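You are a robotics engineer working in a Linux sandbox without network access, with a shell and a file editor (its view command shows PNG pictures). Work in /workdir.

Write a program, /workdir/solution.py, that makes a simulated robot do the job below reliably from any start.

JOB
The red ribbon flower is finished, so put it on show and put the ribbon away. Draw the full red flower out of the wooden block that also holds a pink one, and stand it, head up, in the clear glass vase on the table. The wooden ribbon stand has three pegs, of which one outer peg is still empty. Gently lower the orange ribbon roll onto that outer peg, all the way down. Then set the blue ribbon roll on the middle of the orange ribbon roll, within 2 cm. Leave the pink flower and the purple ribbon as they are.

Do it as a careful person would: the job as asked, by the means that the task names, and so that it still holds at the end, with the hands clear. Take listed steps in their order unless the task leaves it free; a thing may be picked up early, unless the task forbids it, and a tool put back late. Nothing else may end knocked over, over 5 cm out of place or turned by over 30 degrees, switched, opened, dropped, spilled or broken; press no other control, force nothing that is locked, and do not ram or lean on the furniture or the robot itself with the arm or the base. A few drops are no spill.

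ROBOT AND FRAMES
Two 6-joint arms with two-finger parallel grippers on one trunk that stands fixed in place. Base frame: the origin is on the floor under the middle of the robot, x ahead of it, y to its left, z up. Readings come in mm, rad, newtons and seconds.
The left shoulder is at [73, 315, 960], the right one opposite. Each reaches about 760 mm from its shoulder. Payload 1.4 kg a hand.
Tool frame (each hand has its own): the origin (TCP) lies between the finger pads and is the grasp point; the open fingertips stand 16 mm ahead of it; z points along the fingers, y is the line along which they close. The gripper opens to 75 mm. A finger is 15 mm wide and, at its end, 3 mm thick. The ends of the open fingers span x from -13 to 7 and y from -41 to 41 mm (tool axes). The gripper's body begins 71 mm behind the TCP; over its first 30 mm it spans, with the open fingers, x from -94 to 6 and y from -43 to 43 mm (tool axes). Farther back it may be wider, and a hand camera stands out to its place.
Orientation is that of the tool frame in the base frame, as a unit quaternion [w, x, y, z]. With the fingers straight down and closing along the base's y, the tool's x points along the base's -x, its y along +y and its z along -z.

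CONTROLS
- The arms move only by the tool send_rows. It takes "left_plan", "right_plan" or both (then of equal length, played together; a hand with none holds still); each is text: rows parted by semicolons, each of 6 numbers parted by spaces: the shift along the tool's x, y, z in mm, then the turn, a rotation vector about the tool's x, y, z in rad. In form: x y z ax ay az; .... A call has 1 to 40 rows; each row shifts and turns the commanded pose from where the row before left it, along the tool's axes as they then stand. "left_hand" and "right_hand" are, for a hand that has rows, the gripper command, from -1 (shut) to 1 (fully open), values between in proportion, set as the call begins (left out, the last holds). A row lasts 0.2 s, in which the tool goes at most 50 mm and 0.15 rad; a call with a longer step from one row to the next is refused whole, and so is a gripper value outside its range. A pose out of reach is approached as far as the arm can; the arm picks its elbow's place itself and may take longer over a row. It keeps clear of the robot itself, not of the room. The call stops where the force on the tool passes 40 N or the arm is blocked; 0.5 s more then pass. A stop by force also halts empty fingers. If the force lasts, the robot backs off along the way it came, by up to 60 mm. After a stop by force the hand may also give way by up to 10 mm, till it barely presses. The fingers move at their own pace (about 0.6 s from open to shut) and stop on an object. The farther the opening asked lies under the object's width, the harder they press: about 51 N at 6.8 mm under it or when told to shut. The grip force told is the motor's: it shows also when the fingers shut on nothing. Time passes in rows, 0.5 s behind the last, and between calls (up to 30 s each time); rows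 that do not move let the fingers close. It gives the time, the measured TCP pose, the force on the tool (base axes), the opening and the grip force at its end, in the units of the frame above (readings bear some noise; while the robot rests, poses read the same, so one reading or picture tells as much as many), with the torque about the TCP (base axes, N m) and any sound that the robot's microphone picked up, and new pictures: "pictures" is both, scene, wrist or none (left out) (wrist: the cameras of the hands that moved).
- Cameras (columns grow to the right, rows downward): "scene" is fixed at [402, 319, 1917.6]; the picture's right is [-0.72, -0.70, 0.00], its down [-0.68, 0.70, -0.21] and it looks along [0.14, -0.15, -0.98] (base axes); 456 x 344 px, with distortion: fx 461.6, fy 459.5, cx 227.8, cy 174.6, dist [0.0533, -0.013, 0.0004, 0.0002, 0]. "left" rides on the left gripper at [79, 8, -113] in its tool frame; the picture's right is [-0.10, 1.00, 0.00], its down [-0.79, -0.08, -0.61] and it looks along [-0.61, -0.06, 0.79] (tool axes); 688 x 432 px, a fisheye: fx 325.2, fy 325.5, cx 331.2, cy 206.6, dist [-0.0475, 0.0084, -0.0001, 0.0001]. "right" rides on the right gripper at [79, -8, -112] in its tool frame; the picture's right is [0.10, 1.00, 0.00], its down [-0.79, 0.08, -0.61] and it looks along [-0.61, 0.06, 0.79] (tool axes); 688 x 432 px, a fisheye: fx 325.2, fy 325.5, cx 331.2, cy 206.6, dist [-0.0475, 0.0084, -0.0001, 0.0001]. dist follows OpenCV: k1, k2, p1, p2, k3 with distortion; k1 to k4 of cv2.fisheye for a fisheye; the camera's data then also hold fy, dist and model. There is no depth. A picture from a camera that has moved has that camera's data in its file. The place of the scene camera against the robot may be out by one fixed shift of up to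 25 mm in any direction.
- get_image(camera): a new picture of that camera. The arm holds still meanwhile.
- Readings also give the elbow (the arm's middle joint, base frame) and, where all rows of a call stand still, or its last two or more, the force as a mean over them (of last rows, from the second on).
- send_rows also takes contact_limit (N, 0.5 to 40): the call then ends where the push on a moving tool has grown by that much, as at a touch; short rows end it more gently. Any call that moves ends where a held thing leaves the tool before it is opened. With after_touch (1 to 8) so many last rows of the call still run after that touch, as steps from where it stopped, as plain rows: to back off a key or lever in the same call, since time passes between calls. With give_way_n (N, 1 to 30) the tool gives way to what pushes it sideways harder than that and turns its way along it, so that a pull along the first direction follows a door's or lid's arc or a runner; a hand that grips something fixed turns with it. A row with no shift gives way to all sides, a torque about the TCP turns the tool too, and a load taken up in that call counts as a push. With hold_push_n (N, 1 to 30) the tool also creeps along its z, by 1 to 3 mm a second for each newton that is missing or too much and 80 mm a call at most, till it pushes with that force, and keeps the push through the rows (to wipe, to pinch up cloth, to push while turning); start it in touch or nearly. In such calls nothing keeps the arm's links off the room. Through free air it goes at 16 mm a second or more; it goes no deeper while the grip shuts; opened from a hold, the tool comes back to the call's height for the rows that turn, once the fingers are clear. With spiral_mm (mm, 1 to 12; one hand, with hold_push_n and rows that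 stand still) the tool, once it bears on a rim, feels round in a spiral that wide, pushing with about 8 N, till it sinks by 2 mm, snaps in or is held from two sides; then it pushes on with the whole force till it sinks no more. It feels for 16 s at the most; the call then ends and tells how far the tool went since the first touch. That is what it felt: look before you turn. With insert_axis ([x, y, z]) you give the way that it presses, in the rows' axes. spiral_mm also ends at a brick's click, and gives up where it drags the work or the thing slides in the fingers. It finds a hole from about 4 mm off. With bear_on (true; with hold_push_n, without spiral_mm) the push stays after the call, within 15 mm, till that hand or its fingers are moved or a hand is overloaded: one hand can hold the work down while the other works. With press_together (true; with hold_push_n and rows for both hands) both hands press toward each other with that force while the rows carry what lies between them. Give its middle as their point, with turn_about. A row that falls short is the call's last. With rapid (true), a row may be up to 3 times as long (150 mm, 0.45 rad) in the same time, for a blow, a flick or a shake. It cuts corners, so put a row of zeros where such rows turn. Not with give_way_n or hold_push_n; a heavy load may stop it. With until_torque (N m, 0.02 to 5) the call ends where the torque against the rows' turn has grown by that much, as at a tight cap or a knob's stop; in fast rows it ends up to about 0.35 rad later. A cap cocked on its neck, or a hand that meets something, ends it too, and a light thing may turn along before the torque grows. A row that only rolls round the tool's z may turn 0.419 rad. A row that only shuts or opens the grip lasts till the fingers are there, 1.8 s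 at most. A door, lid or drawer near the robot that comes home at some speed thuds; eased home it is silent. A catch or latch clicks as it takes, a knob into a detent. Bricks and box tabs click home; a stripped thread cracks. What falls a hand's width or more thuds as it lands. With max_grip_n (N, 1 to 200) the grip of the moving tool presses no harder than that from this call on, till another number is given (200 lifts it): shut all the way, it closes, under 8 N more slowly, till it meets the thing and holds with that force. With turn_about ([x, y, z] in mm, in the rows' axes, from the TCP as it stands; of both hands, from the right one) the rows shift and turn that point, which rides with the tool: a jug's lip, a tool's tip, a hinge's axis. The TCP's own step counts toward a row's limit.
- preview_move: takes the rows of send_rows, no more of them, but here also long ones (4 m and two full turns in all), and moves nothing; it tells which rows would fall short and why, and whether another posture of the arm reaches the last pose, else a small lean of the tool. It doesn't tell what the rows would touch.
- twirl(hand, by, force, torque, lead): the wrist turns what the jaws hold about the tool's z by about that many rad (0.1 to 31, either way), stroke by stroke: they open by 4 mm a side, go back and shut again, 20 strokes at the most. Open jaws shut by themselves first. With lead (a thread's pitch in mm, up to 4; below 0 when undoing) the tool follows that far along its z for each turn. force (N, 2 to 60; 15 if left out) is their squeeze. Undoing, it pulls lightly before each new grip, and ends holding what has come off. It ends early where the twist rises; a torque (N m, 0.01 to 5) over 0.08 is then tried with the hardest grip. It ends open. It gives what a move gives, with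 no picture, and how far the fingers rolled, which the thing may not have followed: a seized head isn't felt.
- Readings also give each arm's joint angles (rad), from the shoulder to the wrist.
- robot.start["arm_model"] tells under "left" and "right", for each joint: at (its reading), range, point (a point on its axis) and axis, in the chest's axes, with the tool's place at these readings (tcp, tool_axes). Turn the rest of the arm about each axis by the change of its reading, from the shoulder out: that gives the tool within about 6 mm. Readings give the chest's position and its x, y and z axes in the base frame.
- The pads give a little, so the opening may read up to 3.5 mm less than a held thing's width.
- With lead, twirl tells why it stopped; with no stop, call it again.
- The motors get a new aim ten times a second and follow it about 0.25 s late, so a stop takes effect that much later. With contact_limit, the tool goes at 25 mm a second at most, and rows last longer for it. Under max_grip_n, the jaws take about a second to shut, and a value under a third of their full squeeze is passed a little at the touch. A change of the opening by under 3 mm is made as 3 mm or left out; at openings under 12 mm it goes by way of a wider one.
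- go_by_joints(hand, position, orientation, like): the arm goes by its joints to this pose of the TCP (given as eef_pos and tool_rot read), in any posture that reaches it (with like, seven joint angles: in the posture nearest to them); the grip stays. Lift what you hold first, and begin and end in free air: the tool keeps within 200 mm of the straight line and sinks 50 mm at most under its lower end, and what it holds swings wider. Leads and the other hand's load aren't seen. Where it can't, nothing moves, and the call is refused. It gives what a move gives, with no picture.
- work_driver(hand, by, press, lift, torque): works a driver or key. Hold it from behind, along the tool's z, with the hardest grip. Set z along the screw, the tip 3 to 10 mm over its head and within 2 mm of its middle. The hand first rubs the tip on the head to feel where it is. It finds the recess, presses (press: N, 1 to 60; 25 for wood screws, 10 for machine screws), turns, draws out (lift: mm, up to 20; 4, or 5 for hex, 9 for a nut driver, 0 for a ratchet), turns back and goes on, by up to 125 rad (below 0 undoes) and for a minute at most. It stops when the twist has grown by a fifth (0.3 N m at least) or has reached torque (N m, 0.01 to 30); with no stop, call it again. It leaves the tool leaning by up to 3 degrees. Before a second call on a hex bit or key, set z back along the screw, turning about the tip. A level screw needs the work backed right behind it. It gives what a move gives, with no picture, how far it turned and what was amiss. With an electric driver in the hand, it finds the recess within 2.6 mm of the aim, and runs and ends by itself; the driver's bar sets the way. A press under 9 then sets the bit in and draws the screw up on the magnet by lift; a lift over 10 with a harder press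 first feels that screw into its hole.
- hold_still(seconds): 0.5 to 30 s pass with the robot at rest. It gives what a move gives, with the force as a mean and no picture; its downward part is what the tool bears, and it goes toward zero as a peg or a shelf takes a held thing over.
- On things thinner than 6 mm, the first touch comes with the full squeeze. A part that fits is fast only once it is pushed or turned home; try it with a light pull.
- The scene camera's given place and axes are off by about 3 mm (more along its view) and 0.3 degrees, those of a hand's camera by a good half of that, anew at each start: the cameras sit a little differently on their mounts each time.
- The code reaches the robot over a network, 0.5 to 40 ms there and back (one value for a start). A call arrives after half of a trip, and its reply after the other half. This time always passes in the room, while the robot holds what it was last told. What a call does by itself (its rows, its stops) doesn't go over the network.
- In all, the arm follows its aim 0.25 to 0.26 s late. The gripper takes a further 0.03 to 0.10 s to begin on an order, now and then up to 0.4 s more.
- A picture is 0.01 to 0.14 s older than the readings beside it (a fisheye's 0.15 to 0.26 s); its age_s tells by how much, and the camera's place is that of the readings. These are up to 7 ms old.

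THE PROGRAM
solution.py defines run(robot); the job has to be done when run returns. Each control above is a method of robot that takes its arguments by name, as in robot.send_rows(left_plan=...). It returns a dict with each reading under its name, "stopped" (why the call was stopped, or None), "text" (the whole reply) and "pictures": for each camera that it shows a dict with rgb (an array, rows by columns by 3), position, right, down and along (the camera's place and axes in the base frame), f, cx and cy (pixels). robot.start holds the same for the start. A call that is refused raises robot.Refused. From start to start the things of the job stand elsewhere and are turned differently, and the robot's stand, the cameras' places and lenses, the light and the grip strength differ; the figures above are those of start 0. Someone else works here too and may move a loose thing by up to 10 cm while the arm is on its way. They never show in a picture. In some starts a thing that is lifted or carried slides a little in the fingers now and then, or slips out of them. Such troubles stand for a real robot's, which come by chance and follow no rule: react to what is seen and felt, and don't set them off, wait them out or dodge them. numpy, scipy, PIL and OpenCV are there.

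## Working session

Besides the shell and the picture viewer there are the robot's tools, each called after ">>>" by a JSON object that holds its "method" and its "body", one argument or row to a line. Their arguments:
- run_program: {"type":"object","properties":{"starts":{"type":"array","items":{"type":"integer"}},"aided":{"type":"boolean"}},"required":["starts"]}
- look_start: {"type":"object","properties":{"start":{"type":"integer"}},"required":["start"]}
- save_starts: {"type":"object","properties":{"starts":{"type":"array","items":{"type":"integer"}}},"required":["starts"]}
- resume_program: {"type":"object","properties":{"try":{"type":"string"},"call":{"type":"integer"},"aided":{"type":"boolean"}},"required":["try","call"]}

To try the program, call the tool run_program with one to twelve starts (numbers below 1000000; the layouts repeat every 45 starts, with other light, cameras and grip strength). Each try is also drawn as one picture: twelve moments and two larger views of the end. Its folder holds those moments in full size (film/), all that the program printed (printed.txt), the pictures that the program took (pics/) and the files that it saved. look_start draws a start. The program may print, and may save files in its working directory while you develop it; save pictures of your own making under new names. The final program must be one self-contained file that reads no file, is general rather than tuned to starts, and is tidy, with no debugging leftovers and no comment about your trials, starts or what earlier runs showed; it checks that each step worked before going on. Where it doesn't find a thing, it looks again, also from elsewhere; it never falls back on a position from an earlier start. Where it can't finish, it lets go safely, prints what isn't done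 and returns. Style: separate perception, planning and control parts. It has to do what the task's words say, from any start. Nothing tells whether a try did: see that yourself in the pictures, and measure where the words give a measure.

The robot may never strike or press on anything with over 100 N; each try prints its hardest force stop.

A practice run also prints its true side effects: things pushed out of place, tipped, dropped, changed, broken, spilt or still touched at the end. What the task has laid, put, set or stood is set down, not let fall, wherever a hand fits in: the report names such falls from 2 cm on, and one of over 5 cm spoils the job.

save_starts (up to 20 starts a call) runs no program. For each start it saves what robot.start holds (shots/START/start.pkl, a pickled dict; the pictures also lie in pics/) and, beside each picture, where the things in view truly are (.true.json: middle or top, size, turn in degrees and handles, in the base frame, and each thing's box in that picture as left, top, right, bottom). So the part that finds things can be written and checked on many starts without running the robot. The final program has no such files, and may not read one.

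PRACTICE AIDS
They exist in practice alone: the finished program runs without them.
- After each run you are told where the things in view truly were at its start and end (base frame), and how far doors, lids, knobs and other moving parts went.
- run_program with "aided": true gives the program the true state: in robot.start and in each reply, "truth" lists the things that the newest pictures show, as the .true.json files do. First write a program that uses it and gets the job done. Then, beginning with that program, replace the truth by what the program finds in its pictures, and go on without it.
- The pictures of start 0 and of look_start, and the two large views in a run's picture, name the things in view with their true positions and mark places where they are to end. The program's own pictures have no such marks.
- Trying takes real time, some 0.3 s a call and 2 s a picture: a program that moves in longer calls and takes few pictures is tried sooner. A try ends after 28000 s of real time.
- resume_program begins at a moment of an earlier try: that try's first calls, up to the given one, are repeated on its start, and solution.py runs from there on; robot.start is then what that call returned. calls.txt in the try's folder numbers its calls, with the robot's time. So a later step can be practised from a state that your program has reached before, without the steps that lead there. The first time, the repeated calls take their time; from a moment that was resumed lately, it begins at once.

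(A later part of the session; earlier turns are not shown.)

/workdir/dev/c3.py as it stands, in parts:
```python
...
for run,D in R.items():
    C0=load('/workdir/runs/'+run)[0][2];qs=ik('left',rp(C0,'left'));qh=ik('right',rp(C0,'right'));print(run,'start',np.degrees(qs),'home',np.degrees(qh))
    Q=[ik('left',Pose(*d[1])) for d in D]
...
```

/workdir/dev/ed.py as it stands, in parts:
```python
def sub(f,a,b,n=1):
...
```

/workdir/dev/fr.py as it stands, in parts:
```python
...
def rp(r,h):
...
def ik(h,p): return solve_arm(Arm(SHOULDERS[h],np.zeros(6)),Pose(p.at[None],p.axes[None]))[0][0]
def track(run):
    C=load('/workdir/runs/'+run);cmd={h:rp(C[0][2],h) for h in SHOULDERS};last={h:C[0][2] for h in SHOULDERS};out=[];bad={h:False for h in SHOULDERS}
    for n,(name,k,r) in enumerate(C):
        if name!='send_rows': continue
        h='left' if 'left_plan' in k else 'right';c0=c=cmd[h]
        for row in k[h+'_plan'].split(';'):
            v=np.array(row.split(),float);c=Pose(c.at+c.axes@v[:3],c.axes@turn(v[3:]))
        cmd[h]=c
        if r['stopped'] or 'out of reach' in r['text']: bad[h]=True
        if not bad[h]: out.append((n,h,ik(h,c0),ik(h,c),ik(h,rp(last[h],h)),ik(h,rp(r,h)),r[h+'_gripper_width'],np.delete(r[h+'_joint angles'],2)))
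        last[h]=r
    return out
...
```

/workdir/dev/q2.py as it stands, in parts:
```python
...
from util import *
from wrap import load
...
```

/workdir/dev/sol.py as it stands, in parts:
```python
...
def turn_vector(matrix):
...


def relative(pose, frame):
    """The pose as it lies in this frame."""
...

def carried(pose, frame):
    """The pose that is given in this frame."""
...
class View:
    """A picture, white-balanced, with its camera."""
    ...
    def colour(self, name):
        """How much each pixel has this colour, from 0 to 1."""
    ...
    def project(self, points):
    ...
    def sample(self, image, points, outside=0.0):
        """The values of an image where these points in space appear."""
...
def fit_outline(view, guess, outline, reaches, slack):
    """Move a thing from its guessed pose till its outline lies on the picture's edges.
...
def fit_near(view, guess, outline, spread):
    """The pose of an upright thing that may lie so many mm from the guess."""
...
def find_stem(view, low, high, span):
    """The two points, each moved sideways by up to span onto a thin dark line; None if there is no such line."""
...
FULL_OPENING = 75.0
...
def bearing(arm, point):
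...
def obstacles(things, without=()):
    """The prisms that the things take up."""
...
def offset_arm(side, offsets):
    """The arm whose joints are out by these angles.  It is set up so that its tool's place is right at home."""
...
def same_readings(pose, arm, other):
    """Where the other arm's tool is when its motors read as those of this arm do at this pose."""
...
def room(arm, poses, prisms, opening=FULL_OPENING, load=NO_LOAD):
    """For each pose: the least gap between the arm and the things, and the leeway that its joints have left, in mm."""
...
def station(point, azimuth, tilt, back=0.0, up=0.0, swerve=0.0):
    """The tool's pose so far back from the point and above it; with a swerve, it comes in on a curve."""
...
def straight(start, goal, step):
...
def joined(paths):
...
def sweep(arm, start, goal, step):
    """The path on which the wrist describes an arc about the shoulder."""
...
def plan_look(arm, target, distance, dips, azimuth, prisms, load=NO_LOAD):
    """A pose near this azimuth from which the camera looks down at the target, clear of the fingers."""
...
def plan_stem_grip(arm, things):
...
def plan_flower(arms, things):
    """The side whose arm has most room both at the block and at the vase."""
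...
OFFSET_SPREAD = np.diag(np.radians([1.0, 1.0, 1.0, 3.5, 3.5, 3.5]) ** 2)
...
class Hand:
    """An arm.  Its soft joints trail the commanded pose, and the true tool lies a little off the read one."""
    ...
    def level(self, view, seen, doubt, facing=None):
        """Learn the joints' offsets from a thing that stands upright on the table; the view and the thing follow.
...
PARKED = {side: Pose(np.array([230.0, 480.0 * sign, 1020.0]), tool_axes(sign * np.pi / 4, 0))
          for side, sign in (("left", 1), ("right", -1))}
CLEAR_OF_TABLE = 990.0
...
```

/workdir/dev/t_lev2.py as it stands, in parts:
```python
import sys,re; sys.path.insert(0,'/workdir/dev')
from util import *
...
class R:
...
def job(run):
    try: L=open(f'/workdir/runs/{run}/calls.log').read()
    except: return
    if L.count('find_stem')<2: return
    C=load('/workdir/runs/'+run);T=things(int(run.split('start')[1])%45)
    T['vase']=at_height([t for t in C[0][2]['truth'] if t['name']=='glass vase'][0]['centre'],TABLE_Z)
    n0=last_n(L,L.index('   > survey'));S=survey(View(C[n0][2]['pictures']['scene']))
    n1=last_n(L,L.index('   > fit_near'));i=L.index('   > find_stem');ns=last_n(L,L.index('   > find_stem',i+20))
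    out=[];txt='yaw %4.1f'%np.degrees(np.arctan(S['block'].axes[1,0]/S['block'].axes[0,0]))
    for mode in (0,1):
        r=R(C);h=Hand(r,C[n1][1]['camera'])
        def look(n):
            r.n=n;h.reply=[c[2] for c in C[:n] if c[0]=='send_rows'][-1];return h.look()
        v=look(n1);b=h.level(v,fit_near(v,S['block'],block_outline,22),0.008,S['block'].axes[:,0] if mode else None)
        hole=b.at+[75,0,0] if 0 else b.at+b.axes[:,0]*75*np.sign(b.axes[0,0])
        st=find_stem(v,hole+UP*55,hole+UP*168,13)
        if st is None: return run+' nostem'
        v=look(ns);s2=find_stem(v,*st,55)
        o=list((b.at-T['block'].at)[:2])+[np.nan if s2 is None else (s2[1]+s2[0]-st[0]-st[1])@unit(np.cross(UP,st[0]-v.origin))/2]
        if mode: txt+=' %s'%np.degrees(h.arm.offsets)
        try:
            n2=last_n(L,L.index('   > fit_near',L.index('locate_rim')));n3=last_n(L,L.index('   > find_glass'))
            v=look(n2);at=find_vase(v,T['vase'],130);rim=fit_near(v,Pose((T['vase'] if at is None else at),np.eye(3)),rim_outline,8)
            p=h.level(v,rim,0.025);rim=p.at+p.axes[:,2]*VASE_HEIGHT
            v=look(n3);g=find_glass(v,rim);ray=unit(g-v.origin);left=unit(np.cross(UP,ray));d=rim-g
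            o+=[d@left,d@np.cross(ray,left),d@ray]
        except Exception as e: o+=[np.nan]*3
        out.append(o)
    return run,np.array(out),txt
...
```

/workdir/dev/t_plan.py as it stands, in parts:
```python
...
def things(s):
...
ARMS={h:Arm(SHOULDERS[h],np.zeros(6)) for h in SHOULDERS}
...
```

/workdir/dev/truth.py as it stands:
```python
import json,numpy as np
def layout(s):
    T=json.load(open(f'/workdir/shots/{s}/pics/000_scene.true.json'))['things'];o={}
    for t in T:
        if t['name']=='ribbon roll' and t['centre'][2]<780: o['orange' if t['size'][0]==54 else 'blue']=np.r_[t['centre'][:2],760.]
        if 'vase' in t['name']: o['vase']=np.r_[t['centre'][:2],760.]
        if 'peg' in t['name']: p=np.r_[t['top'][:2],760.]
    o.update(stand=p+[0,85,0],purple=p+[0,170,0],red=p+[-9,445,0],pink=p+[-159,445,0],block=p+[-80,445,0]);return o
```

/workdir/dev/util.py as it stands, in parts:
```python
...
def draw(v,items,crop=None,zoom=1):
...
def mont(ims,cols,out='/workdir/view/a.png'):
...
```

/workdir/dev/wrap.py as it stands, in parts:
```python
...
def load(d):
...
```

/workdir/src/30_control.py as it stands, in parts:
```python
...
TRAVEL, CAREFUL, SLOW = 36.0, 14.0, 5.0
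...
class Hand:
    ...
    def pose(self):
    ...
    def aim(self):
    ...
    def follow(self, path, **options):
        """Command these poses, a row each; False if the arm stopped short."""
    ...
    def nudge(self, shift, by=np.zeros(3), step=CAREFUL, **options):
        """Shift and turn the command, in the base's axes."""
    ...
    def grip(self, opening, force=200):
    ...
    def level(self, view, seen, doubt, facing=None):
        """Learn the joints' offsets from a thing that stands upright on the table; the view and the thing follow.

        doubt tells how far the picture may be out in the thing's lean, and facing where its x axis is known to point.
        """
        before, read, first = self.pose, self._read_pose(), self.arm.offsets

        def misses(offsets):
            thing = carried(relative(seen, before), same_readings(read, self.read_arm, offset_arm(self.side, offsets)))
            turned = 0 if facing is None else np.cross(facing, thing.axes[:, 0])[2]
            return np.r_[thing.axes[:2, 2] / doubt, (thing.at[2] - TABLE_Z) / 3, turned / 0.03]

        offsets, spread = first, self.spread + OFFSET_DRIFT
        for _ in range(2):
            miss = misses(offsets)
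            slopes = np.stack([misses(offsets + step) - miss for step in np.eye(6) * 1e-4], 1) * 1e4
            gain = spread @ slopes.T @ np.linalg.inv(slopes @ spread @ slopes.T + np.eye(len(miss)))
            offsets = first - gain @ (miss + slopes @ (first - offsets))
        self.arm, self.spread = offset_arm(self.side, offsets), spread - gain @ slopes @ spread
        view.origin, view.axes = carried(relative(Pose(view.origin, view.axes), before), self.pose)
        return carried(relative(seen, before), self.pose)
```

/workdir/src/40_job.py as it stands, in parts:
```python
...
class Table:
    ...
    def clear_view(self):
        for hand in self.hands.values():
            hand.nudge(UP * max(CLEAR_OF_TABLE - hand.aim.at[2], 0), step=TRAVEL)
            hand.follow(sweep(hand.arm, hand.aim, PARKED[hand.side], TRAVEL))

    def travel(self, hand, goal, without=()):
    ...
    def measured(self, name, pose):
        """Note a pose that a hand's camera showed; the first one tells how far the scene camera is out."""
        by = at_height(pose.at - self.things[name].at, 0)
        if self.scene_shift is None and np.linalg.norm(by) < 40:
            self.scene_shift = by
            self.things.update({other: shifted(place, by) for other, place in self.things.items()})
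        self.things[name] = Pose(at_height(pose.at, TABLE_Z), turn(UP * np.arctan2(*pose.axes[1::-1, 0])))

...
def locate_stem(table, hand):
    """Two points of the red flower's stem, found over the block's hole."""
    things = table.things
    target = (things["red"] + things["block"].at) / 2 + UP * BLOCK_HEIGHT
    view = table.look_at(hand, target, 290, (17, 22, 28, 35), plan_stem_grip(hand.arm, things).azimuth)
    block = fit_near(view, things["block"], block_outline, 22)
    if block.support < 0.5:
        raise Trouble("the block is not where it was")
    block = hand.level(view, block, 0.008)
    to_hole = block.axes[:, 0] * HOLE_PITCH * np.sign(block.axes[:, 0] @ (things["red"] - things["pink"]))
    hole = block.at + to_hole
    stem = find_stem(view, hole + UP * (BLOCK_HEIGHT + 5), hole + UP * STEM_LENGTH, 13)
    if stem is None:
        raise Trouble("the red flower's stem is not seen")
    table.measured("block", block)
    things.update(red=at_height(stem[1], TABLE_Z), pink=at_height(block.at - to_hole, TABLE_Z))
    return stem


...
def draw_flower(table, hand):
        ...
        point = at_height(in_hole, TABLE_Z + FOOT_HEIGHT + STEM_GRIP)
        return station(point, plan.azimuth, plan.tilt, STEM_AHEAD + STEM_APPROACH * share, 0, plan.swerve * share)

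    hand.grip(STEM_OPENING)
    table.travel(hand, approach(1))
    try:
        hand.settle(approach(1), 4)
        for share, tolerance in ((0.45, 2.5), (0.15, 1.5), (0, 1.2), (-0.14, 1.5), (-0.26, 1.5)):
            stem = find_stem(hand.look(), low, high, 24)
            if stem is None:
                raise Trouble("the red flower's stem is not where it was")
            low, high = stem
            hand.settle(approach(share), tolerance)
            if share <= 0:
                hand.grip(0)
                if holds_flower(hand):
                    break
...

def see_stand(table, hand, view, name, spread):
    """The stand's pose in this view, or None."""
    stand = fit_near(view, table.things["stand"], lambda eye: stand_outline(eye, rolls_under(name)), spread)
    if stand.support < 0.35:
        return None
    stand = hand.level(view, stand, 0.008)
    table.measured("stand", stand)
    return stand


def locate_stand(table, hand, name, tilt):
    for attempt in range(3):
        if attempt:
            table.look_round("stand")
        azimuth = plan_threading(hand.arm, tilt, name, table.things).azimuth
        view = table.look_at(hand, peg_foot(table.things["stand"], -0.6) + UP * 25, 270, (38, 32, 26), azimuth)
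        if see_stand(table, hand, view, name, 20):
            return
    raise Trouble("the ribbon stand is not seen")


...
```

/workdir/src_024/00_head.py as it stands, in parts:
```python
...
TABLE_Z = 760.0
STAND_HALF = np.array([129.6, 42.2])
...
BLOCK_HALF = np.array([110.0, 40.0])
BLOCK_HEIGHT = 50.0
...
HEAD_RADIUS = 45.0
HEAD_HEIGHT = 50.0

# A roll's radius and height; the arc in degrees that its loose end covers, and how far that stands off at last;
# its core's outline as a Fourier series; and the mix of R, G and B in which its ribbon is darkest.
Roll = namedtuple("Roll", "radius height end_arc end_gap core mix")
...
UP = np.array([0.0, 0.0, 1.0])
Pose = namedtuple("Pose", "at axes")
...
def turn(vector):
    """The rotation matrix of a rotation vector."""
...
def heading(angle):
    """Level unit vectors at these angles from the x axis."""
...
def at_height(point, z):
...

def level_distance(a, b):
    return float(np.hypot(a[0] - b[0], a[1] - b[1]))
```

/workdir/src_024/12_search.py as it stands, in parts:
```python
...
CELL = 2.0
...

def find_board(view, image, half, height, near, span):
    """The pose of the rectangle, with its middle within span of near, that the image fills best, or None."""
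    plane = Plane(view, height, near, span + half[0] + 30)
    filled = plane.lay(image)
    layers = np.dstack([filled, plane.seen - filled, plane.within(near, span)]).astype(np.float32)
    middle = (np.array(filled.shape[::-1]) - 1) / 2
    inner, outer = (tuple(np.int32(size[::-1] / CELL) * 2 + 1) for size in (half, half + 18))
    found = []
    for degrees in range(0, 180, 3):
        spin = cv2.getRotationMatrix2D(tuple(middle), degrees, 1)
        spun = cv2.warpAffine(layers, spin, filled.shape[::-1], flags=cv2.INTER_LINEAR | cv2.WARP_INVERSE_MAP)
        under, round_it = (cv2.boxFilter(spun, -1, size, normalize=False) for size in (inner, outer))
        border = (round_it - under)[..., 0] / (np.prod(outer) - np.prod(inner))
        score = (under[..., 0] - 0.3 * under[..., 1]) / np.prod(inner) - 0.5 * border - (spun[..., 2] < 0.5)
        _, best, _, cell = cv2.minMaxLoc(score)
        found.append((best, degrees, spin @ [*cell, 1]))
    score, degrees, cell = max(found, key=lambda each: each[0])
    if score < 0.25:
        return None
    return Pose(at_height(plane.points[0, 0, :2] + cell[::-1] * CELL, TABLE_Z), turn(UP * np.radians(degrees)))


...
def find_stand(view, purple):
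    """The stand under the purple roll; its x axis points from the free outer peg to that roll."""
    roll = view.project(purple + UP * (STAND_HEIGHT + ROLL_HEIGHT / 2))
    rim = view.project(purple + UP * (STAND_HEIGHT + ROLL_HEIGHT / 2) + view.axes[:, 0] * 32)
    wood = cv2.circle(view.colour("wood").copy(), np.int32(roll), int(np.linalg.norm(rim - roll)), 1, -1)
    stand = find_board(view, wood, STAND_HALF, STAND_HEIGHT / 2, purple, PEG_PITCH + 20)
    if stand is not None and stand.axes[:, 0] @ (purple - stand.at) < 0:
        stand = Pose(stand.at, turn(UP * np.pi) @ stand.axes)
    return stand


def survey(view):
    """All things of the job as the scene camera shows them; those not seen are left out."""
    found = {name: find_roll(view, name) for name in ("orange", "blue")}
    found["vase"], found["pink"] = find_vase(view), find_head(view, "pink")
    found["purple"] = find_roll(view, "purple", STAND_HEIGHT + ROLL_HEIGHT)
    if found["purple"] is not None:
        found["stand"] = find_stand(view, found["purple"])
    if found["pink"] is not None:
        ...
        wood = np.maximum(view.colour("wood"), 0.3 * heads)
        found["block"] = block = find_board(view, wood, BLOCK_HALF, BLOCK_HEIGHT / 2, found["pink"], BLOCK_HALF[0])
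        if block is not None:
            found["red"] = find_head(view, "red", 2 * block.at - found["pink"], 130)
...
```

```bash
cd /workdir && cat > dev/e3.py <<'EOF'
import sys; sys.path.insert(0,'/workdir/dev')
from ed import *
S='src/12_search.py'
sub(S,'''def find_board(view, image, half, height, near, span):
    """The pose of the rectangle, with its middle within span of near, that the image fills best, or None."""''','''def find_board(view, image, outline, half, height, near, span):
    """The pose of the board, with its middle within span of near, that the image fills best, or None."""''')
sub(S,'''    return Pose(at_height(plane.points[0, 0, :2] + cell[::-1] * CELL, TABLE_Z), turn(UP * np.radians(degrees)))
''','''    guess = Pose(at_height(plane.points[0, 0, :2] + cell[::-1] * CELL, TABLE_Z), turn(UP * np.radians(degrees)))
    return Pose(guess.at, on_table(fit_outline(view, guess, outline, (4, 3, 2.5), (5, 0.003, 0.05))).axes)
''')
sub(S,'''    stand = find_board(view, wood, STAND_HALF,''','''    stand = find_board(view, wood, stand_outline, STAND_HALF,''')
sub(S,'''        found["block"] = block = find_board(view, wood, BLOCK_HALF, BLOCK_HEIGHT / 2, found["pink"], BLOCK_HALF[0])
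''','''        block = find_board(view, wood, block_outline, BLOCK_HALF, BLOCK_HEIGHT / 2, found["pink"], BLOCK_HALF[0])
        found["block"] = block
''')
sub('src/00_head.py','''def level_distance(a, b):''','''def on_table(pose):
    """The pose set upright on the table."""
    return Pose(at_height(pose.at, TABLE_Z), turn(UP * np.arctan2(*pose.axes[1::-1, 0])))


def level_distance(a, b):''')
sub('src/40_job.py','Pose(at_height(pose.at, TABLE_Z), turn(UP * np.arctan2(*pose.axes[1::-1, 0])))','on_table(pose)')
sub('src/30_control.py','turned / 0.03','turned / 0.012')
EOF
python3 dev/e3.py && dev/build.sh; export OMP_NUM_THREADS=1; time python3 dev/t_lev2.py $(ls runs | grep -E '^024') 022_start65 022_start64
```

```text
024 72 [ -1.1   3.6  -2.9   1.5  -2.2  -2.9] [ -1.3   4.4  -3.9   1.5  -2.8  -1.0] yaw -0.2 [  0.1   0.1   0.0   0.0  -0.3  -0.1]
024 73 [  0.1  -7.5  28.3   nan   nan   nan] [  1.2  -1.5  18.2   nan   nan   nan] yaw -0.0 [  0.6  -0.5  -0.3  -3.4   3.8  -2.4]
024 74 [ -1.8  -4.4   2.5   0.0  -2.0   1.5] [ -1.7  -0.8   1.3   1.5  -2.0   1.5] yaw  0.3 [  0.3  -0.0  -0.0  -0.3  -1.2  -1.8]
024 75 [  2.3   2.8  -4.6   0.0  -7.7  -0.8] [  2.6  -0.4  -0.6   0.0  -7.0  -2.6] yaw -0.1 [ -0.3  -0.2   0.0   0.8   0.7   0.1]
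024 76 [ -1.1   6.3  -6.6   0.0  -2.0   1.5] [ -0.9   3.2  -3.1  -0.0  -2.0   1.5] yaw  0.4 [ -0.3   0.0   0.3   3.7   2.4  -2.2]
024 77 [ -1.9   3.8  -3.6  -4.8  -6.5   6.2] [ -1.3   0.6   0.6  -4.8  -6.5   6.2] yaw -0.4 [ -0.3   0.1   0.1   0.9   2.1   0.7]
024 78 [  1.5  -2.4   4.1  -1.6  -5.6   2.2] [  0.7   1.7  -1.1  -3.2  -6.3   4.0] yaw  0.1 [  0.4  -0.0   0.0   0.4  -0.7  -3.1]
024 79 [  2.3   4.7  -5.1   1.5  -2.8  -1.1] [  2.4   3.2  -3.2   1.5  -2.8  -1.1] yaw -0.0 [ -0.2  -0.1   0.1   1.3   0.6  -1.4]
024 81 [ -0.4  -1.1  -9.3   3.2  -9.9   4.5] [ -0.1  -3.6  -6.4   3.2  -9.9   4.5] yaw -0.2 [ -0.3  -0.1  -0.0  -0.3  -2.3   1.4]
024 82 [ -0.4   1.7   0.2  -1.6  -4.6   4.8] [ -0.6   2.7  -1.2  -1.6  -4.6   4.8] yaw -0.0 [  0.1  -0.2  -0.2  -2.5  -0.3   1.4]
024 83 [  1.8  -4.4   5.2  -1.6  -5.4   2.7] [  1.1   0.3  -1.2  -3.1  -5.4   2.6] yaw -0.1 [  0.3  -0.1  -0.1  -1.6  -1.0  -1.0]
022 65 [  0.1   5.3  -1.9   2.9  -0.4  -2.5] [ -0.4   3.7  -1.0   2.9  -0.4  -2.5] yaw -0.2 [ -0.3   0.3   0.4   4.3   0.4  -2.4]
022 64 [ -2.9   9.9  -2.5   1.5  -2.2  -4.5] [ -2.7   7.1  -1.3   1.5  -2.2  -4.5] yaw  0.2 [ -0.3  -0.2  -0.1  -1.1   0.5   2.1]
[[ -0.1   1.4   0.3   0.1  -4.3   1.0]
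 [ -0.1   1.6  -0.2  -0.0  -4.3   1.1]]
[[  1.6   4.8   9.0   2.2   2.7   3.2]
 [  1.5   2.7   5.6   2.5   2.7   3.3]]
real	1m26.157s
user	1m59.011s
sys	0m40.623s
```

```bash
cd /workdir && cat dev/lg.sh; W=220 dev/lg.sh 024_start73 survey 30; cat > dev/z1.py <<'EOF'
import sys,re; sys.path.insert(0,'/workdir/dev')
from util import *
from wrap import load
from t_plan import things
from fr import ik,rp
run='024_start73';L=open(f'/workdir/runs/{run}/calls.log').read();C=load('/workdir/runs/'+run);T=things(73%45)
def last_n(L,i): return int([l for l in L[:i].strip().split('\n') if l[0].isdigit()][-1].split()[0])
class R:
    def __init__(s,C): s.C=C;s.start=C[0][2]
    def get_image(s,camera): return s.C[s.n][2]
n1=last_n(L,L.index('   > fit_near'));r=R(C);h=Hand(r,C[n1][1]['camera']);r.n=n1;h.reply=[c[2] for c in C[:n1] if c[0]=='send_rows'][-1]
v=h.look();print(np.degrees(ik('left',h.pose)));f=fit_near(v,T['block'],block_outline,22);print(f.at-T['block'].at,np.degrees(turn_vector(f.axes)),f.support)
ims=[draw(v,[(f,block_outline)])]
for k in range(3): f=fit_near(v,f,block_outline,0);print(f.at-T['block'].at,np.degrees(turn_vector(f.axes)),f.support)
ims+=[draw(v,[(f,block_outline)])];mont(ims,2)
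EOF
python3 dev/z1.py; python3 dev/c3.py
```

```text
#!/bin/bash
# lg.sh run from_pattern nlines [skip]
sed -n "/$2/,\$p" /workdir/runs/$1/calls.log | grep -v -e IMG | tail -n +${4:-1} | head -$3 | cut -c1-${W:-140}
   > survey orange[ 474. -272.  760.] blue[ 466. -156.  760.] vase[610.  86. 760.] pink[464. 238. 760.] purple[624. -32. 760.] stand[ 627.4 -114.6  760. ] yaw 90 block[550. 238. 760.] yaw 0 red[610. 236. 760.]
   > plan_flower left
   > == draw_flower
6 l 21 [529.7, 370.7, 896.9] Fz 0.1 w 75.1 t 15.2 
   > fit_near at [553.5 212.6 773.8] lean [0.8 4.6] yaw -2 sup 1.00
   > offs [-1.5 -1.5  1.8 -1.9  3.4  1.2]
   > find_stem (array([622.7, 209.5, 815.8]), array([618.2, 207.4, 928.8]))
8 l 5 [529.9, 370.7, 896.8] Fz -0.42 w 50.0 t 18.1 
9 l 8 [616.0, 301.1, 885.4] Fz 3.5 w 50.0 t 20.3 
   > find_stem None
   > TROUBLE the red flower's stem is not where it was
11 l 5 [616.6, 301.1, 887.2] Fz 2.27 w 50.0 t 22.0 
12 l 7 [614.2, 373.1, 878.4] Fz 1.5 w 50.0 t 24.0 
13 l 22 [233.1, 476.5, 1018.9] Fz -1.6 w 50.0 t 29.0 
   > survey orange[ 476. -292.  760.] blue[ 466. -178.  760.] vase[612.  64. 760.] pink[464. 216. 760.] purple[626. -52. 760.] stand[ 627.4 -136.6  760. ] yaw 90 block[550. 216. 760.] yaw 0 red[610. 214. 760.]
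   > plan_flower left
   > == draw_flower
15 l 21 [528.9, 352.7, 900.8] Fz 0.2 w 50.0 t 37.5 
   > fit_near at [552.4 217.2 759.1] lean [-0.4  0.4] yaw -4 sup 1.00
   > offs [-1.6 -1.6  1.9 -2.   3.6  0.8]
   > find_stem (array([624.7, 210.7, 814.4]), array([620.3, 208.4, 927.4]))
17 l 5 [528.9, 352.7, 900.7] Fz 0.11 w 50.0 t 40.0 
18 l 8 [612.6, 301.8, 881.6] Fz 1.9 w 50.0 t 42.2 
   > find_stem None
   > TROUBLE the red flower's stem is not where it was
20 l 5 [613.1, 301.8, 883.0] Fz 1.72 w 50.0 t 43.9 
21 l 7 [608.9, 374.3, 884.3] Fz 2.8 w 50.0 t 45.9 
22 l 22 [233.3, 475.6, 1019.4] Fz -2.0 w 50.0 t 50.9 
   > survey orange[ 476. -292.  760.] blue[ 466. -178.  760.] vase[612.  64. 760.] pink[464. 216. 760.] purple[626. -52. 760.] stand[ 627.4 -136.6  760. ] yaw 90 block[550. 216. 760.] yaw 0 red[610. 214. 760.]
   > plan_flower left
[ 22.03  48.49 -27.38  71.07 -54.81  92.51]
[  3.45 -17.38  13.8 ] [-4.59  0.69 -2.34] 1.0
[  3.45 -17.38  13.8 ] [-4.59  0.69 -2.34] 1.0
[  3.45 -17.38  13.8 ] [-4.59  0.69 -2.34] 1.0
[  3.45 -17.38  13.8 ] [-4.59  0.69 -2.34] 1.0
025_start73 start [  0.2   8.1  27.3  54.6  -0.6   0.7] home [ -0.2  26.8   3.3  59.8  -0.5  -0.3]
free   [  3.4   2.3   2.5] [  0.4   0.3   0.5] [ -1.4  -0.8   1.2  -7.0   4.0  -5.3 -23.2   0.5   3.6] cost 337 [-23.4  -1.1   4.5] [-24.0   1.2   3.4]
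start  [  3.7   2.0   2.1] [  0.4   0.3   0.5] [ -1.1  -0.6   1.1  -7.0   4.0  -5.2] cost 353
home   [  3.8   2.6   2.3] [  0.3   0.3   0.5] [ -1.5  -1.1   1.3  -6.8   4.0  -5.3] cost 344
025_start65 start [  0.4  26.6   3.3  59.6   0.3   0.2] home [ -0.2  26.8   3.1  59.7  -0.5  -0.2]
free   [  2.3   1.9   1.4] [  0.5   0.7   0.2] [  0.1  -1.1   1.4   5.2   0.4  -1.8  26.9  -2.2  -6.4] cost 258 [ 27.6   0.2  -6.4] [ 27.6  -0.1  -6.5]
start  [  2.2   1.5   1.2] [  0.5   0.6   0.3] [ -0.1  -1.6   2.1   4.9   0.4  -1.9] cost 291
home   [  2.2   1.6   1.2] [  0.5   0.6   0.3] [ -0.1  -1.5   2.1   5.0   0.4  -1.9] cost 283
```

View /workdir/view/a.png

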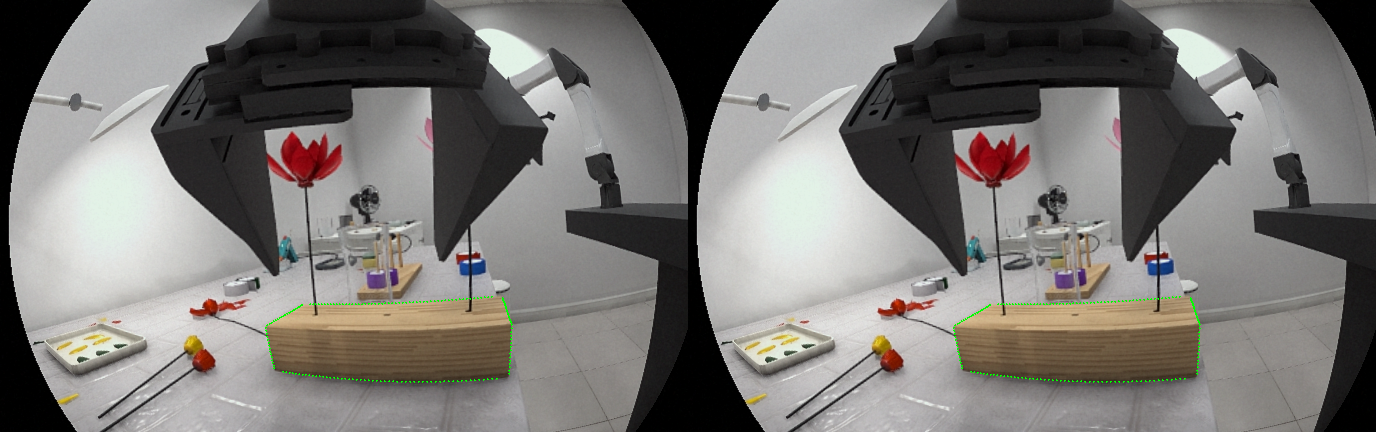

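```bash
cd /workdir && cat > dev/z2.py <<'EOF'
import sys; sys.path.insert(0,'/workdir/dev')
from util import *
from t_plan import things,ARMS
class H(Hand):
    def __init__(s,side): s.side=side;s.arm=s.read_arm=offset_arm(side,np.zeros(6));s.spread=OFFSET_SPREAD
    def _read_pose(s): return s.read
class V: origin=np.zeros(3);axes=np.eye(3)
def job(s):
    rng=np.random.default_rng(s);T=things(s);side=plan_flower(ARMS,T);arm=ARMS[side];p=plan_stem_grip(arm,T);pr=obstacles(T)
    tg=(T['red']+T['block'].at)/2+UP*50;L2=plan_look(arm,tg,290,(17,22,28,35),p.azimuth,pr);out=[]
    L1=plan_look(arm,tg,330,(45,40,35,30),bearing(arm,tg),pr);L0=plan_look(arm,tg,330,(35,30,25),bearing(arm,tg),pr)
    pt=T['red']+UP*134;A=station(pt,p.azimuth,p.tilt,78,0,p.swerve)
    for looks in ([L2],[L1,L2],[L0,L2]):
        E=[]
        for k in range(25):
            true=offset_arm(side,rng.normal(size=6)*np.radians([1,1,1,3.5,3.5,3.5]));h=H(side)
            for L in looks:
                h.read=same_readings(L,h.arm,h.read_arm);P=same_readings(h.read,h.read_arm,true)
                B=Pose(T['block'].at+rng.normal(size=3)*2,turn(rng.normal(size=3)*0.006)@T['block'].axes)
                b=h.level(V(),carried(relative(B,P),h.pose),0.008,np.array([1.,0,0]))
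            est=b.at-T['block'].at;h.read=same_readings(Pose(A.at+est,A.axes),h.arm,h.read_arm);P=same_readings(h.read,h.read_arm,true)
            E.append(np.r_[(P.at-A.at)@A.axes,np.degrees(turn_vector(A.axes.T@P.axes))])
        out.append(np.sqrt(np.mean(np.square(E),0)))
    return out
from multiprocessing import Pool
A=np.array(Pool(2).map(job,range(45)));print(A.mean(0));print(A.max(0))
EOF
OMP_NUM_THREADS=1 python3 dev/z2.py
```

```text
[[3.74 6.68 2.64 1.09 0.32 0.46]
 [2.96 5.28 2.53 0.85 0.2  0.39]
 [3.15 5.49 2.42 0.85 0.22 0.38]]
[[ 5.79 13.67  3.77  4.62  1.31  0.63]
 [ 4.8  13.64  3.46  4.32  1.34  0.49]
 [ 5.4  16.1   3.3   4.77  1.5   0.51]]
```

```bash
cd /workdir && cat dev/tv.py; python3 dev/tv.py 024_start77 'range(5,60)' 'pink' | cut -c1-150 | head -50; W=170 dev/lg.sh 024_start77 survey 50
```

```text
"""truth of named things per call"""
import sys; sys.path.insert(0,'/workdir/dev')
from wrap import load
C=load('/workdir/runs/'+sys.argv[1]);old=None
for n in eval(sys.argv[2]):
    if n>=len(C): break
    T=[(t['name'][-6:],[round(x,1) for x in t.get('centre',t.get('top'))],round(t['yaw'])) for t in C[n][2].get('truth',[]) if any(k in t['name'] for k in sys.argv[3:])]
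    if T and T!=old: print(n,T);old=T
   > survey orange[ 412. -154.  760.] blue[400.  -8. 760.] vase[446. 154. 760.] pink[360. 308. 760.] purple[526.  46. 760.] stand[523.4 -38.6 760. ] yaw 90 block[450. 312
   > plan_flower left
   > == draw_flower
6 l 19 [403.8, 434.4, 895.7] Fz -0.4 w 75.0 t 14.8 
   > fit_near at [455.5 333.8 767.5] lean [-1.7  1.3] yaw 1 sup 0.99
   > offs [-0.8  0.1 -0.1  0.1  1.8 -0.5]
   > find_stem (array([522.1, 332.1, 815.7]), array([518.4, 328.9, 928.7]))
8 l 5 [404.6, 434.7, 895.7] Fz 0.43 w 50.0 t 17.6 
9 l 14 [495.6, 409.4, 901.7] Fz 1.2 w 50.0 t 21.0 
   > find_stem (array([518.3, 329.8, 815.5]), array([513.5, 325.9, 928.5]))
11 l 5 [497.3, 367.5, 890.0] Fz -0.5 w 50.0 t 22.8 
12 l 2 [496.8, 366.2, 891.2] Fz 0.0 w 50.0 t 23.7 
   > find_stem (array([518.1, 329.6, 815.5]), array([513.3, 325.8, 928.5]))
14 l 3 [503.4, 343.1, 892.9] Fz -0.4 w 50.0 t 25.0 
15 l 2 [507.3, 345.3, 896.2] Fz 0.7 w 50.0 t 25.9 
   > find_stem (array([518.2, 329.6, 815.5]), array([513.4, 325.8, 928.5]))
17 l 2 [512.3, 337.1, 894.8] Fz 1.6 w 50.0 t 26.9 
18 l 5 [512.3, 337.1, 894.8] Fz 1.91 w 1.2 t 28.9 
   > find_stem (array([519.1, 331.6, 879.3]), array([519.3, 331.8, 824.3]))
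20 l 16 [512.9, 337.5, 957.1] Fz -1.8 w 1.2 t 32.7 
   > find_stem (array([519.6, 332. , 941.5]), array([519.1, 331.9, 886.5]))
   > == stand_flower
   > == locate_rim
22 l 25 [398.9, 158.6, 997.3] Fz 2.3 w 1.2 t 38.6 
   > fit_near at [463.5 158.9 760.4] lean [-3.6  0.8] yaw 0 sup 0.80
   > offs [-0.8  1.4 -1.9  1.9  1.9  1. ]
24 l 13 [471.6, 172.4, 1042.2] Fz 1.3 w 1.2 t 42.4 
   > find_stem (array([ 471.4,  170.6, 1026.9]), array([461.5, 166. , 973. ]))
26 l 27 [458.1, 169.5, 917.7] Fz 1.2 w 1.2 t 48.4 
   > find_glass [444.7 160.9 892. ]
28 l 4 [449.2, 165.5, 908.2] Fz 1.9 w 1.2 t 50.5 
29 l 6 [447.7, 165.0, 899.4] Fz 1.5 w 1.2 t 52.2 
30 l 3 [446.7, 166.2, 897.9] Fz 2.7 w 1.2 t 53.3 
31 l 5 [446.9, 166.7, 897.4] Fz 1.65 w 20.2 t 55.0 
32 l 3 [444.3, 169.0, 904.8] Fz -2.6 w 20.2 t 56.2 
33 l 7 [384.1, 139.7, 918.4] Fz -3.4 w 20.2 t 58.1 
34 l 24 [231.8, 478.4, 1018.0] Fz 0.8 w 20.2 t 63.5 
   > survey orange[ 410. -132.  760.] blue[398.  14. 760.] vase[446. 176. 760.] pink[358. 330. 760.] purple[524.  68. 760.] stand[523.4 -18.6 760. ] yaw 90 block[449.7 33
   > plan_roll ('right', np.float64(0.6283185307179586))
   > == locate_stand orange
37 r 17 [459.1, -121.9, 923.7] Fz 1.6 w 75.0 t 70.7 
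   > fit_near at [532.5 -26.8 762.4] lean [-0.5 -0.3] yaw 89 sup 0.79
   > offs [ 0.   0.6 -0.7  0.7 -0.1 -0. ]
   > == pick_roll orange
39 r 5 [459.0, -122.0, 923.4] Fz 1.47 w 75.0 t 73.4 
40 r 4 [377.0, -150.2, 858.5] Fz -0.8 w 75.0 t 74.8 
   > fit_roll at [ 416.2 -147.5  761.7] lean [-0.3 -0.1] yaw 114 sup 0.94
   > offs [-0.   0.6 -0.7  0.7  0.  -0.1]
42 r 3 [404.3, -154.4, 841.9] Fz 1.9 w 75.0 t 76.3 
   > fit_roll at [ 415.6 -149.   760.5] lean [-0.1  0. ] yaw 115 sup 0.96
```

```bash
cd /workdir && python3 - <<'EOF'
import sys; sys.path.insert(0,'/workdir/dev')
from wrap import load
C=load('/workdir/runs/024_start77')
print([t['name'] for t in C[0][2]['truth']])
old=None
for n,c in enumerate(C):
    T=[(t['name'],t['centre'],t['yaw'],t.get('size')) for t in c[2].get('truth',[]) if 'flower' in t['name'] and ('pink' in t['name'] or 'second' in t['name'])]
    if T and T!=old: print(n,c[0],T);old=T
EOF
ls runs/024_start77
```

```text
['finished flower', 'glass vase', 'ribbon roll', 'third ribbon stand peg', 'ribbon roll', 'finished flower', 'glued petal', 'glued petal', 'glued petal', 'glued petal', 'glued petal', 'glued petal', 'glued petal', 'glued petal', 'glued petal', 'flower stand']
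calls.log
calls.pkl
calls.txt
film
film.png
pics
printed.txt
solution.py
```

```bash
cd /workdir && python3 - <<'EOF'
import sys; sys.path.insert(0,'/workdir/dev')
from wrap import load
C=load('/workdir/runs/024_start77')
old=None
for n,c in enumerate(C):
    T=[(t['centre'],t['yaw']) for t in c[2].get('truth',[]) if 'finished flower' in t['name'] and t['centre'][0]<400 and t['centre'][1]>280]
    if T and T!=old: print(n,c[0],T);old=T
print(C[0][2]['truth'][5])
EOF
python3 dev/q2.py "[('024_start77',[7,10,13,16,19,21])]" 3 full
```

```text
0 start [([371.0, 330.0, 868.0], -90.0)]
1 send_rows [([368.0, 326.0, 868.0], -102.0)]
{'name': 'finished flower', 'centre': [371.0, 330.0, 868.0], 'size': [23.0, 23.0, 193.0], 'yaw': -90.0, 'tilt': 3, 'foot_top_z': [771.0, 965.0]}
```

View /workdir/view/a.png

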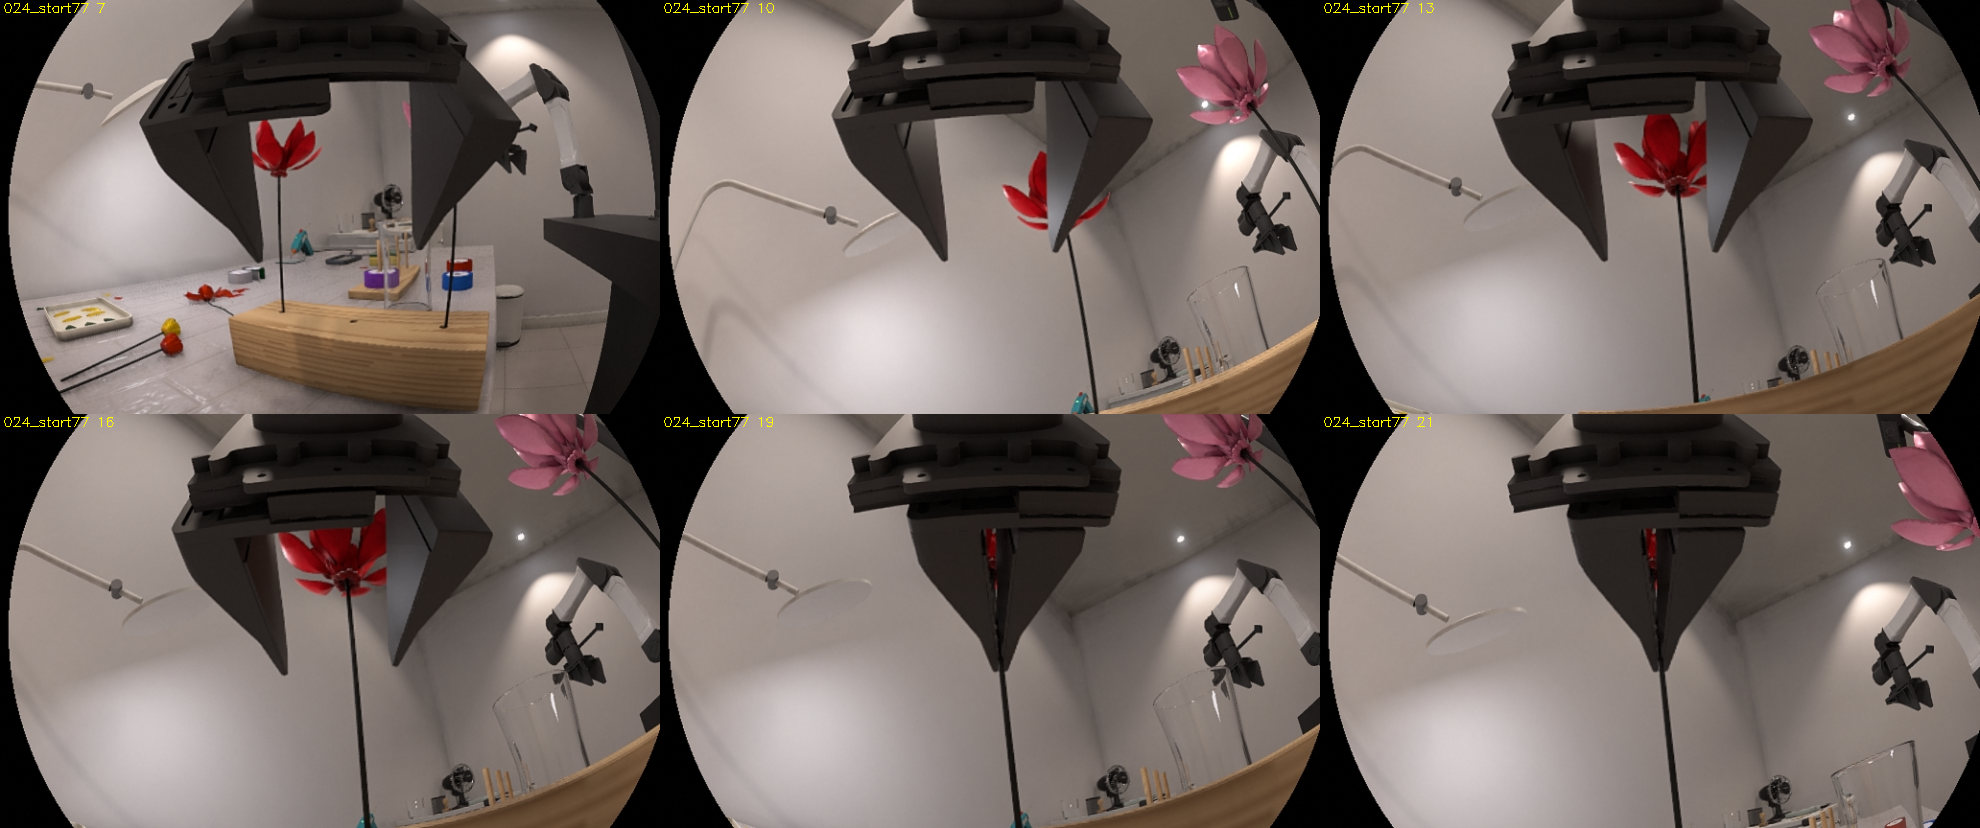

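```bash
cd /workdir && head -8 runs/024_start77/calls.log; python3 - <<'EOF'
import sys,glob; sys.path.insert(0,'/workdir/dev')
from util import *
from wrap import load
from t_plan import things,ARMS
from fr import rp
for s in range(45):
    st=pickle.load(open(f'/workdir/shots/{s}/start.pkl','rb'));T=things(s);o=[]
    for h in('left','right'):
        P=rp(st,h);g=[room(ARMS[h],Pose((P.at+UP*u)[None],P.axes[None]),obstacles(T))[0][0] for u in (0,25,50,75,100)]
        if min(g)<25: o.append((h,np.round(P.at),np.round(g),T['pink'][:2],T['red'][:2]))
    if o: print(s,*o)
EOF
```

```text
1 l 5 [376.5, 412.1, 983.0] Fz -3.2 w 75.0 t 1.7 
2 l 9 [233.1, 480.5, 1018.3] Fz 1.8 w 75.0 t 4.0 
3 r 4 [396.0, -297.6, 984.8] Fz -1.8 w 75.0 t 5.3 
4 r 10 [233.6, -479.5, 1018.4] Fz -1.1 w 75.0 t 7.9 
5 IMG scene
   > survey orange[ 412. -154.  760.] blue[400.  -8. 760.] vase[446. 154. 760.] pink[360. 308. 760.] purple[526.  46. 760.] stand[523.4 -38.6 760. ] yaw 90 block[450. 312. 760.] yaw 0 red[510. 314. 760.]
   > plan_flower left
   > == draw_flower
1 ('left', array([397., 300., 886.]), array([14.,  8.,  8., 16., 20.]), array([421., 180.]), array([571., 180.]))
2 ('left', array([309., 302., 887.]), array([25., 24., 26., 38., 57.]), array([471., 330.]), array([621., 330.]))
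15 ('left', array([379., 407., 885.]), array([19., 14., 14., 23., 30.]), array([421., 280.]), array([571., 280.]))
18 ('left', array([379., 409., 886.]), array([20., 15., 15., 25., 31.]), array([421., 280.]), array([571., 280.]))
19 ('left', array([378., 408., 886.]), array([20., 16., 16., 24., 32.]), array([421., 280.]), array([571., 280.]))
20 ('left', array([399., 300., 885.]), array([15.,  7.,  7., 15., 19.]), array([421., 180.]), array([571., 180.]))
21 ('left', array([379., 410., 886.]), array([20., 19., 20., 33., 50.]), array([321., 280.]), array([471., 280.]))
22 ('left', array([379., 412., 886.]), array([21., 20., 22., 34., 52.]), array([321., 280.]), array([471., 280.]))
23 ('left', array([379., 408., 885.]), array([20., 15., 15., 24., 31.]), array([421., 280.]), array([571., 280.]))
32 ('left', array([379., 411., 870.]), array([ -1., -13., -26., -20., -17.]), array([371., 330.]), array([521., 330.]))
35 ('left', array([380., 409., 887.]), array([20., 16., 16., 25., 32.]), array([421., 280.]), array([571., 280.]))
40 ('left', array([378., 406., 885.]), array([18., 14., 14., 23., 29.]), array([421., 280.]), array([571., 280.]))
```

>>> {"method": "look_start", "body": {
  "start": 77
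}}

```text
time: 0.0
left_eef_pos: [377.2, 411.3, 869.0]
left_tool_rot: [0.0, 0.0, 1.0, 0.004]
left_wrist_force: [0.1, 0.8, 1.0]
left_wrist_torque: [0.02, 0.03, -0.02]
left_gripper_width: 75.0
left_grasp_force: 0.1
left_joint angles: [-0.297, 0.473, 0.0, 1.686, 0.981, 1.578, -0.297]
left_elbow: [194.1, 341.2, 1194.9]
right_eef_pos: [397.4, -297.3, 884.3]
right_tool_rot: [0.0, -0.005, 1.0, 0.003]
right_wrist_force: [-0.5, 0.2, -0.5]
right_wrist_torque: [0.0, -0.02, -0.01]
right_gripper_width: 75.0
right_grasp_force: 0.0
right_joint angles: [0.005, 0.469, 0.0, 1.628, 1.044, 1.564, -0.005]
right_elbow: [198.9, -298.9, 1196.1]
chest position: [-0.0, -0.1, 960.0]
chest axes: [[1.0, 0.0, 0.0], [0.0, 1.0, 0.0], [0.0, 0.0, 1.0]]
pictures: runs/026_start77/pics/000_scene.png, runs/026_start77/pics/000_right.png, runs/026_start77/pics/000_left.png
```

```bash
cd /workdir && python3 - <<'EOF'
import sys,glob; sys.path.insert(0,'/workdir/dev')
from util import *
from t_plan import things,ARMS
from fr import rp
for s in range(60):
    st=pickle.load(open(f'/workdir/shots/{s}/start.pkl','rb'));T=things(s%45);o=[]
    for h in('left','right'):
        P=rp(st,h);A=ARMS[h];top=Pose(at_height(P.at,CLEAR_OF_TABLE),P.axes);path=joined([straight(P,top,10),sweep(A,top,PARKED[h],10)])
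        g=[room(A,path,obstacles(T),op)[0] for op in (75,15)]
        if g[0].min()<15: o.append((h,np.round([x.min() for x in g]),np.round(path.at[np.argmin(g[1])])))
    if o: print(s,*o)
EOF
```

```text
1 ('left', array([ 8., 27.]), array([397., 300., 896.]))
15 ('left', array([14., 32.]), array([379., 407., 895.]))
20 ('left', array([ 7., 26.]), array([399., 300., 894.]))
32 ('left', array([-26.,   1.]), array([379., 411., 879.]))
40 ('left', array([14., 31.]), array([378., 406., 894.]))
46 ('left', array([10., 30.]), array([397., 303., 895.]))
```

View /workdir/runs/026_start77/pics/000_scene.png

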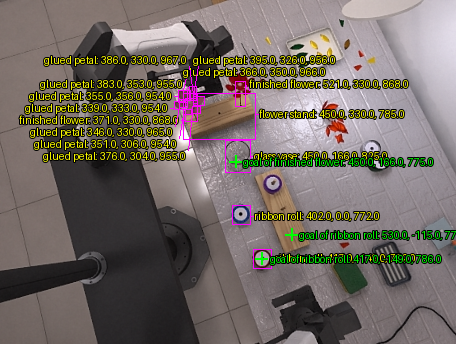

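```bash
cd /workdir && cat > dev/e3.py <<'EOF'
import sys; sys.path.insert(0,'/workdir/dev')
from ed import *
J='src/40_job.py'
sub(J,'''        for hand in self.hands.values():
            hand.nudge(UP * max(CLEAR_OF_TABLE - hand.aim.at[2], 0), step=TRAVEL)
            hand.follow(sweep(hand.arm, hand.aim, PARKED[hand.side], TRAVEL))
''','''        """Park the arms before anything is known of the table: straight up, with the fingers drawn in."""
        for hand in self.hands.values():
            hand.grip(15)
            hand.nudge(UP * max(CLEAR_OF_TABLE - hand.aim.at[2], 0), step=TRAVEL)
            hand.follow(sweep(hand.arm, hand.aim, PARKED[hand.side], TRAVEL))
            hand.grip(FULL_OPENING)
''')
sub(J,'block = hand.level(view, block, 0.008)','block = hand.level(view, block, 0.008, things["block"].axes[:, 0])')
sub(J,'find_stem(hand.look(), low, high, 24)','find_stem(hand.look(), low, high, 22 + 50 * max(share, 0))')
sub(J,'''def see_stand(table, hand, view, name, spread):''','''def see_stand(table, hand, view, name, spread, facing=None):''')
sub(J,'stand = hand.level(view, stand, 0.008)','stand = hand.level(view, stand, 0.008, facing)')
sub(J,'see_stand(table, hand, view, name, 20):','see_stand(table, hand, view, name, 20, table.things["stand"].axes[:, 0]):')
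sub('src/30_control.py','''        before, read, first = self.pose, self._read_pose(), self.arm.offsets
''','''        before, read, first = self.pose, self._read_pose(), self.arm.offsets
        if facing is not None and facing @ seen.axes[:, 0] < np.cos(0.17):
            facing = None
''')
sub('src/12_search.py','''def find_board(''','''def find_head_over_vase(view, vase):
    """The place on the table under the head of a red flower that leans in the vase, or None."""
    heads = vase + heading(np.linspace(0, 2 * np.pi, 24, endpoint=False)) * LEANING_HEAD[0] + UP * LEANING_HEAD[1]
    ball = np.array(list(product((-14, 0, 14), repeat=3)))
    scores = view.sample(view.colour("red"), heads[:, None] + ball).mean(1)
    return at_height(heads[np.argmax(scores)], TABLE_Z) if scores.max() > 0.4 else None


def find_board(''')
sub('src/00_head.py','''HEAD_HEIGHT = 50.0
''','''HEAD_HEIGHT = 50.0
# The middle of the head of a flower that leans in the vase: how far aside, and how high.
LEANING_HEAD = (58.0, 175.0)
''')
EOF
python3 dev/e3.py && dev/build.sh; cat > dev/z3.py <<'EOF'
import sys,re; sys.path.insert(0,'/workdir/dev')
from util import *
from wrap import load
from t_plan import things
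ims=[]
for run in sys.argv[1:]:
    L=open(f'/workdir/runs/{run}/calls.log').read()
    if 'find_glass' not in L: continue
    C=load('/workdir/runs/'+run);i=L.index('IMG scene',L.index('find_glass'));n=int(L[:i].split('\n')[-1]);v=View(C[n][2]['pictures']['scene'])
    S=survey(View([c for c in C[1:] if 'scene' in c[2].get('pictures',{})][0][2]['pictures']['scene']));vase=S['vase'];o=[]
    for r,h in ((58,175),(50,175),(66,175),(58,160),(58,190)):
        heads=vase+heading(np.linspace(0,2*np.pi,24,endpoint=False))*r+UP*h;ball=np.array(list(product((-14,0,14),repeat=3)));o.append(v.sample(v.colour('red'),heads[:,None]+ball).mean(1).max())
    f=[t for t in C[n][2]['truth'] if t['name']=='finished flower'][0];vt=[t for t in C[n][2]['truth'] if t['name']=='glass vase'][0]
    print(run,np.array(o),np.array(f['centre'])-vt['centre'],f['tilt'],f['foot_top_z'])
    c=np.int32(v.project(vase+UP*150));im=np.clip(v.rgb*255,0,255).astype(np.uint8)[c[1]-55:c[1]+55,c[0]-55:c[0]+55,::-1];ims.append(cv2.resize(im,(220,220)))
mont(ims,7)
EOF
python3 dev/z3.py $(ls runs | grep -E '^02[34]')
```

```text
023_start63 [0.7  0.59 0.83 0.61 0.76] [16. -1. 33.] 27 [766.0, 950.0]
023_start65 [0.78 0.68 0.86 0.72 0.85] [15. -7. 33.] 27 [766.0, 950.0]Traceback (most recent call last):
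  File "/workdir/dev/z3.py", line 9, in <module>
    C=load('/workdir/runs/'+run);i=L.index('IMG scene',L.index('find_glass'));n=int(L[:i].split('\n')[-1]);v=View(C[n][2]['pictures']['scene'])
                                   ~~~~~~~^^^^^^^^^^^^^^^^^^^^^^^^^^^^^^^^^^^
ValueError: substring not found
```

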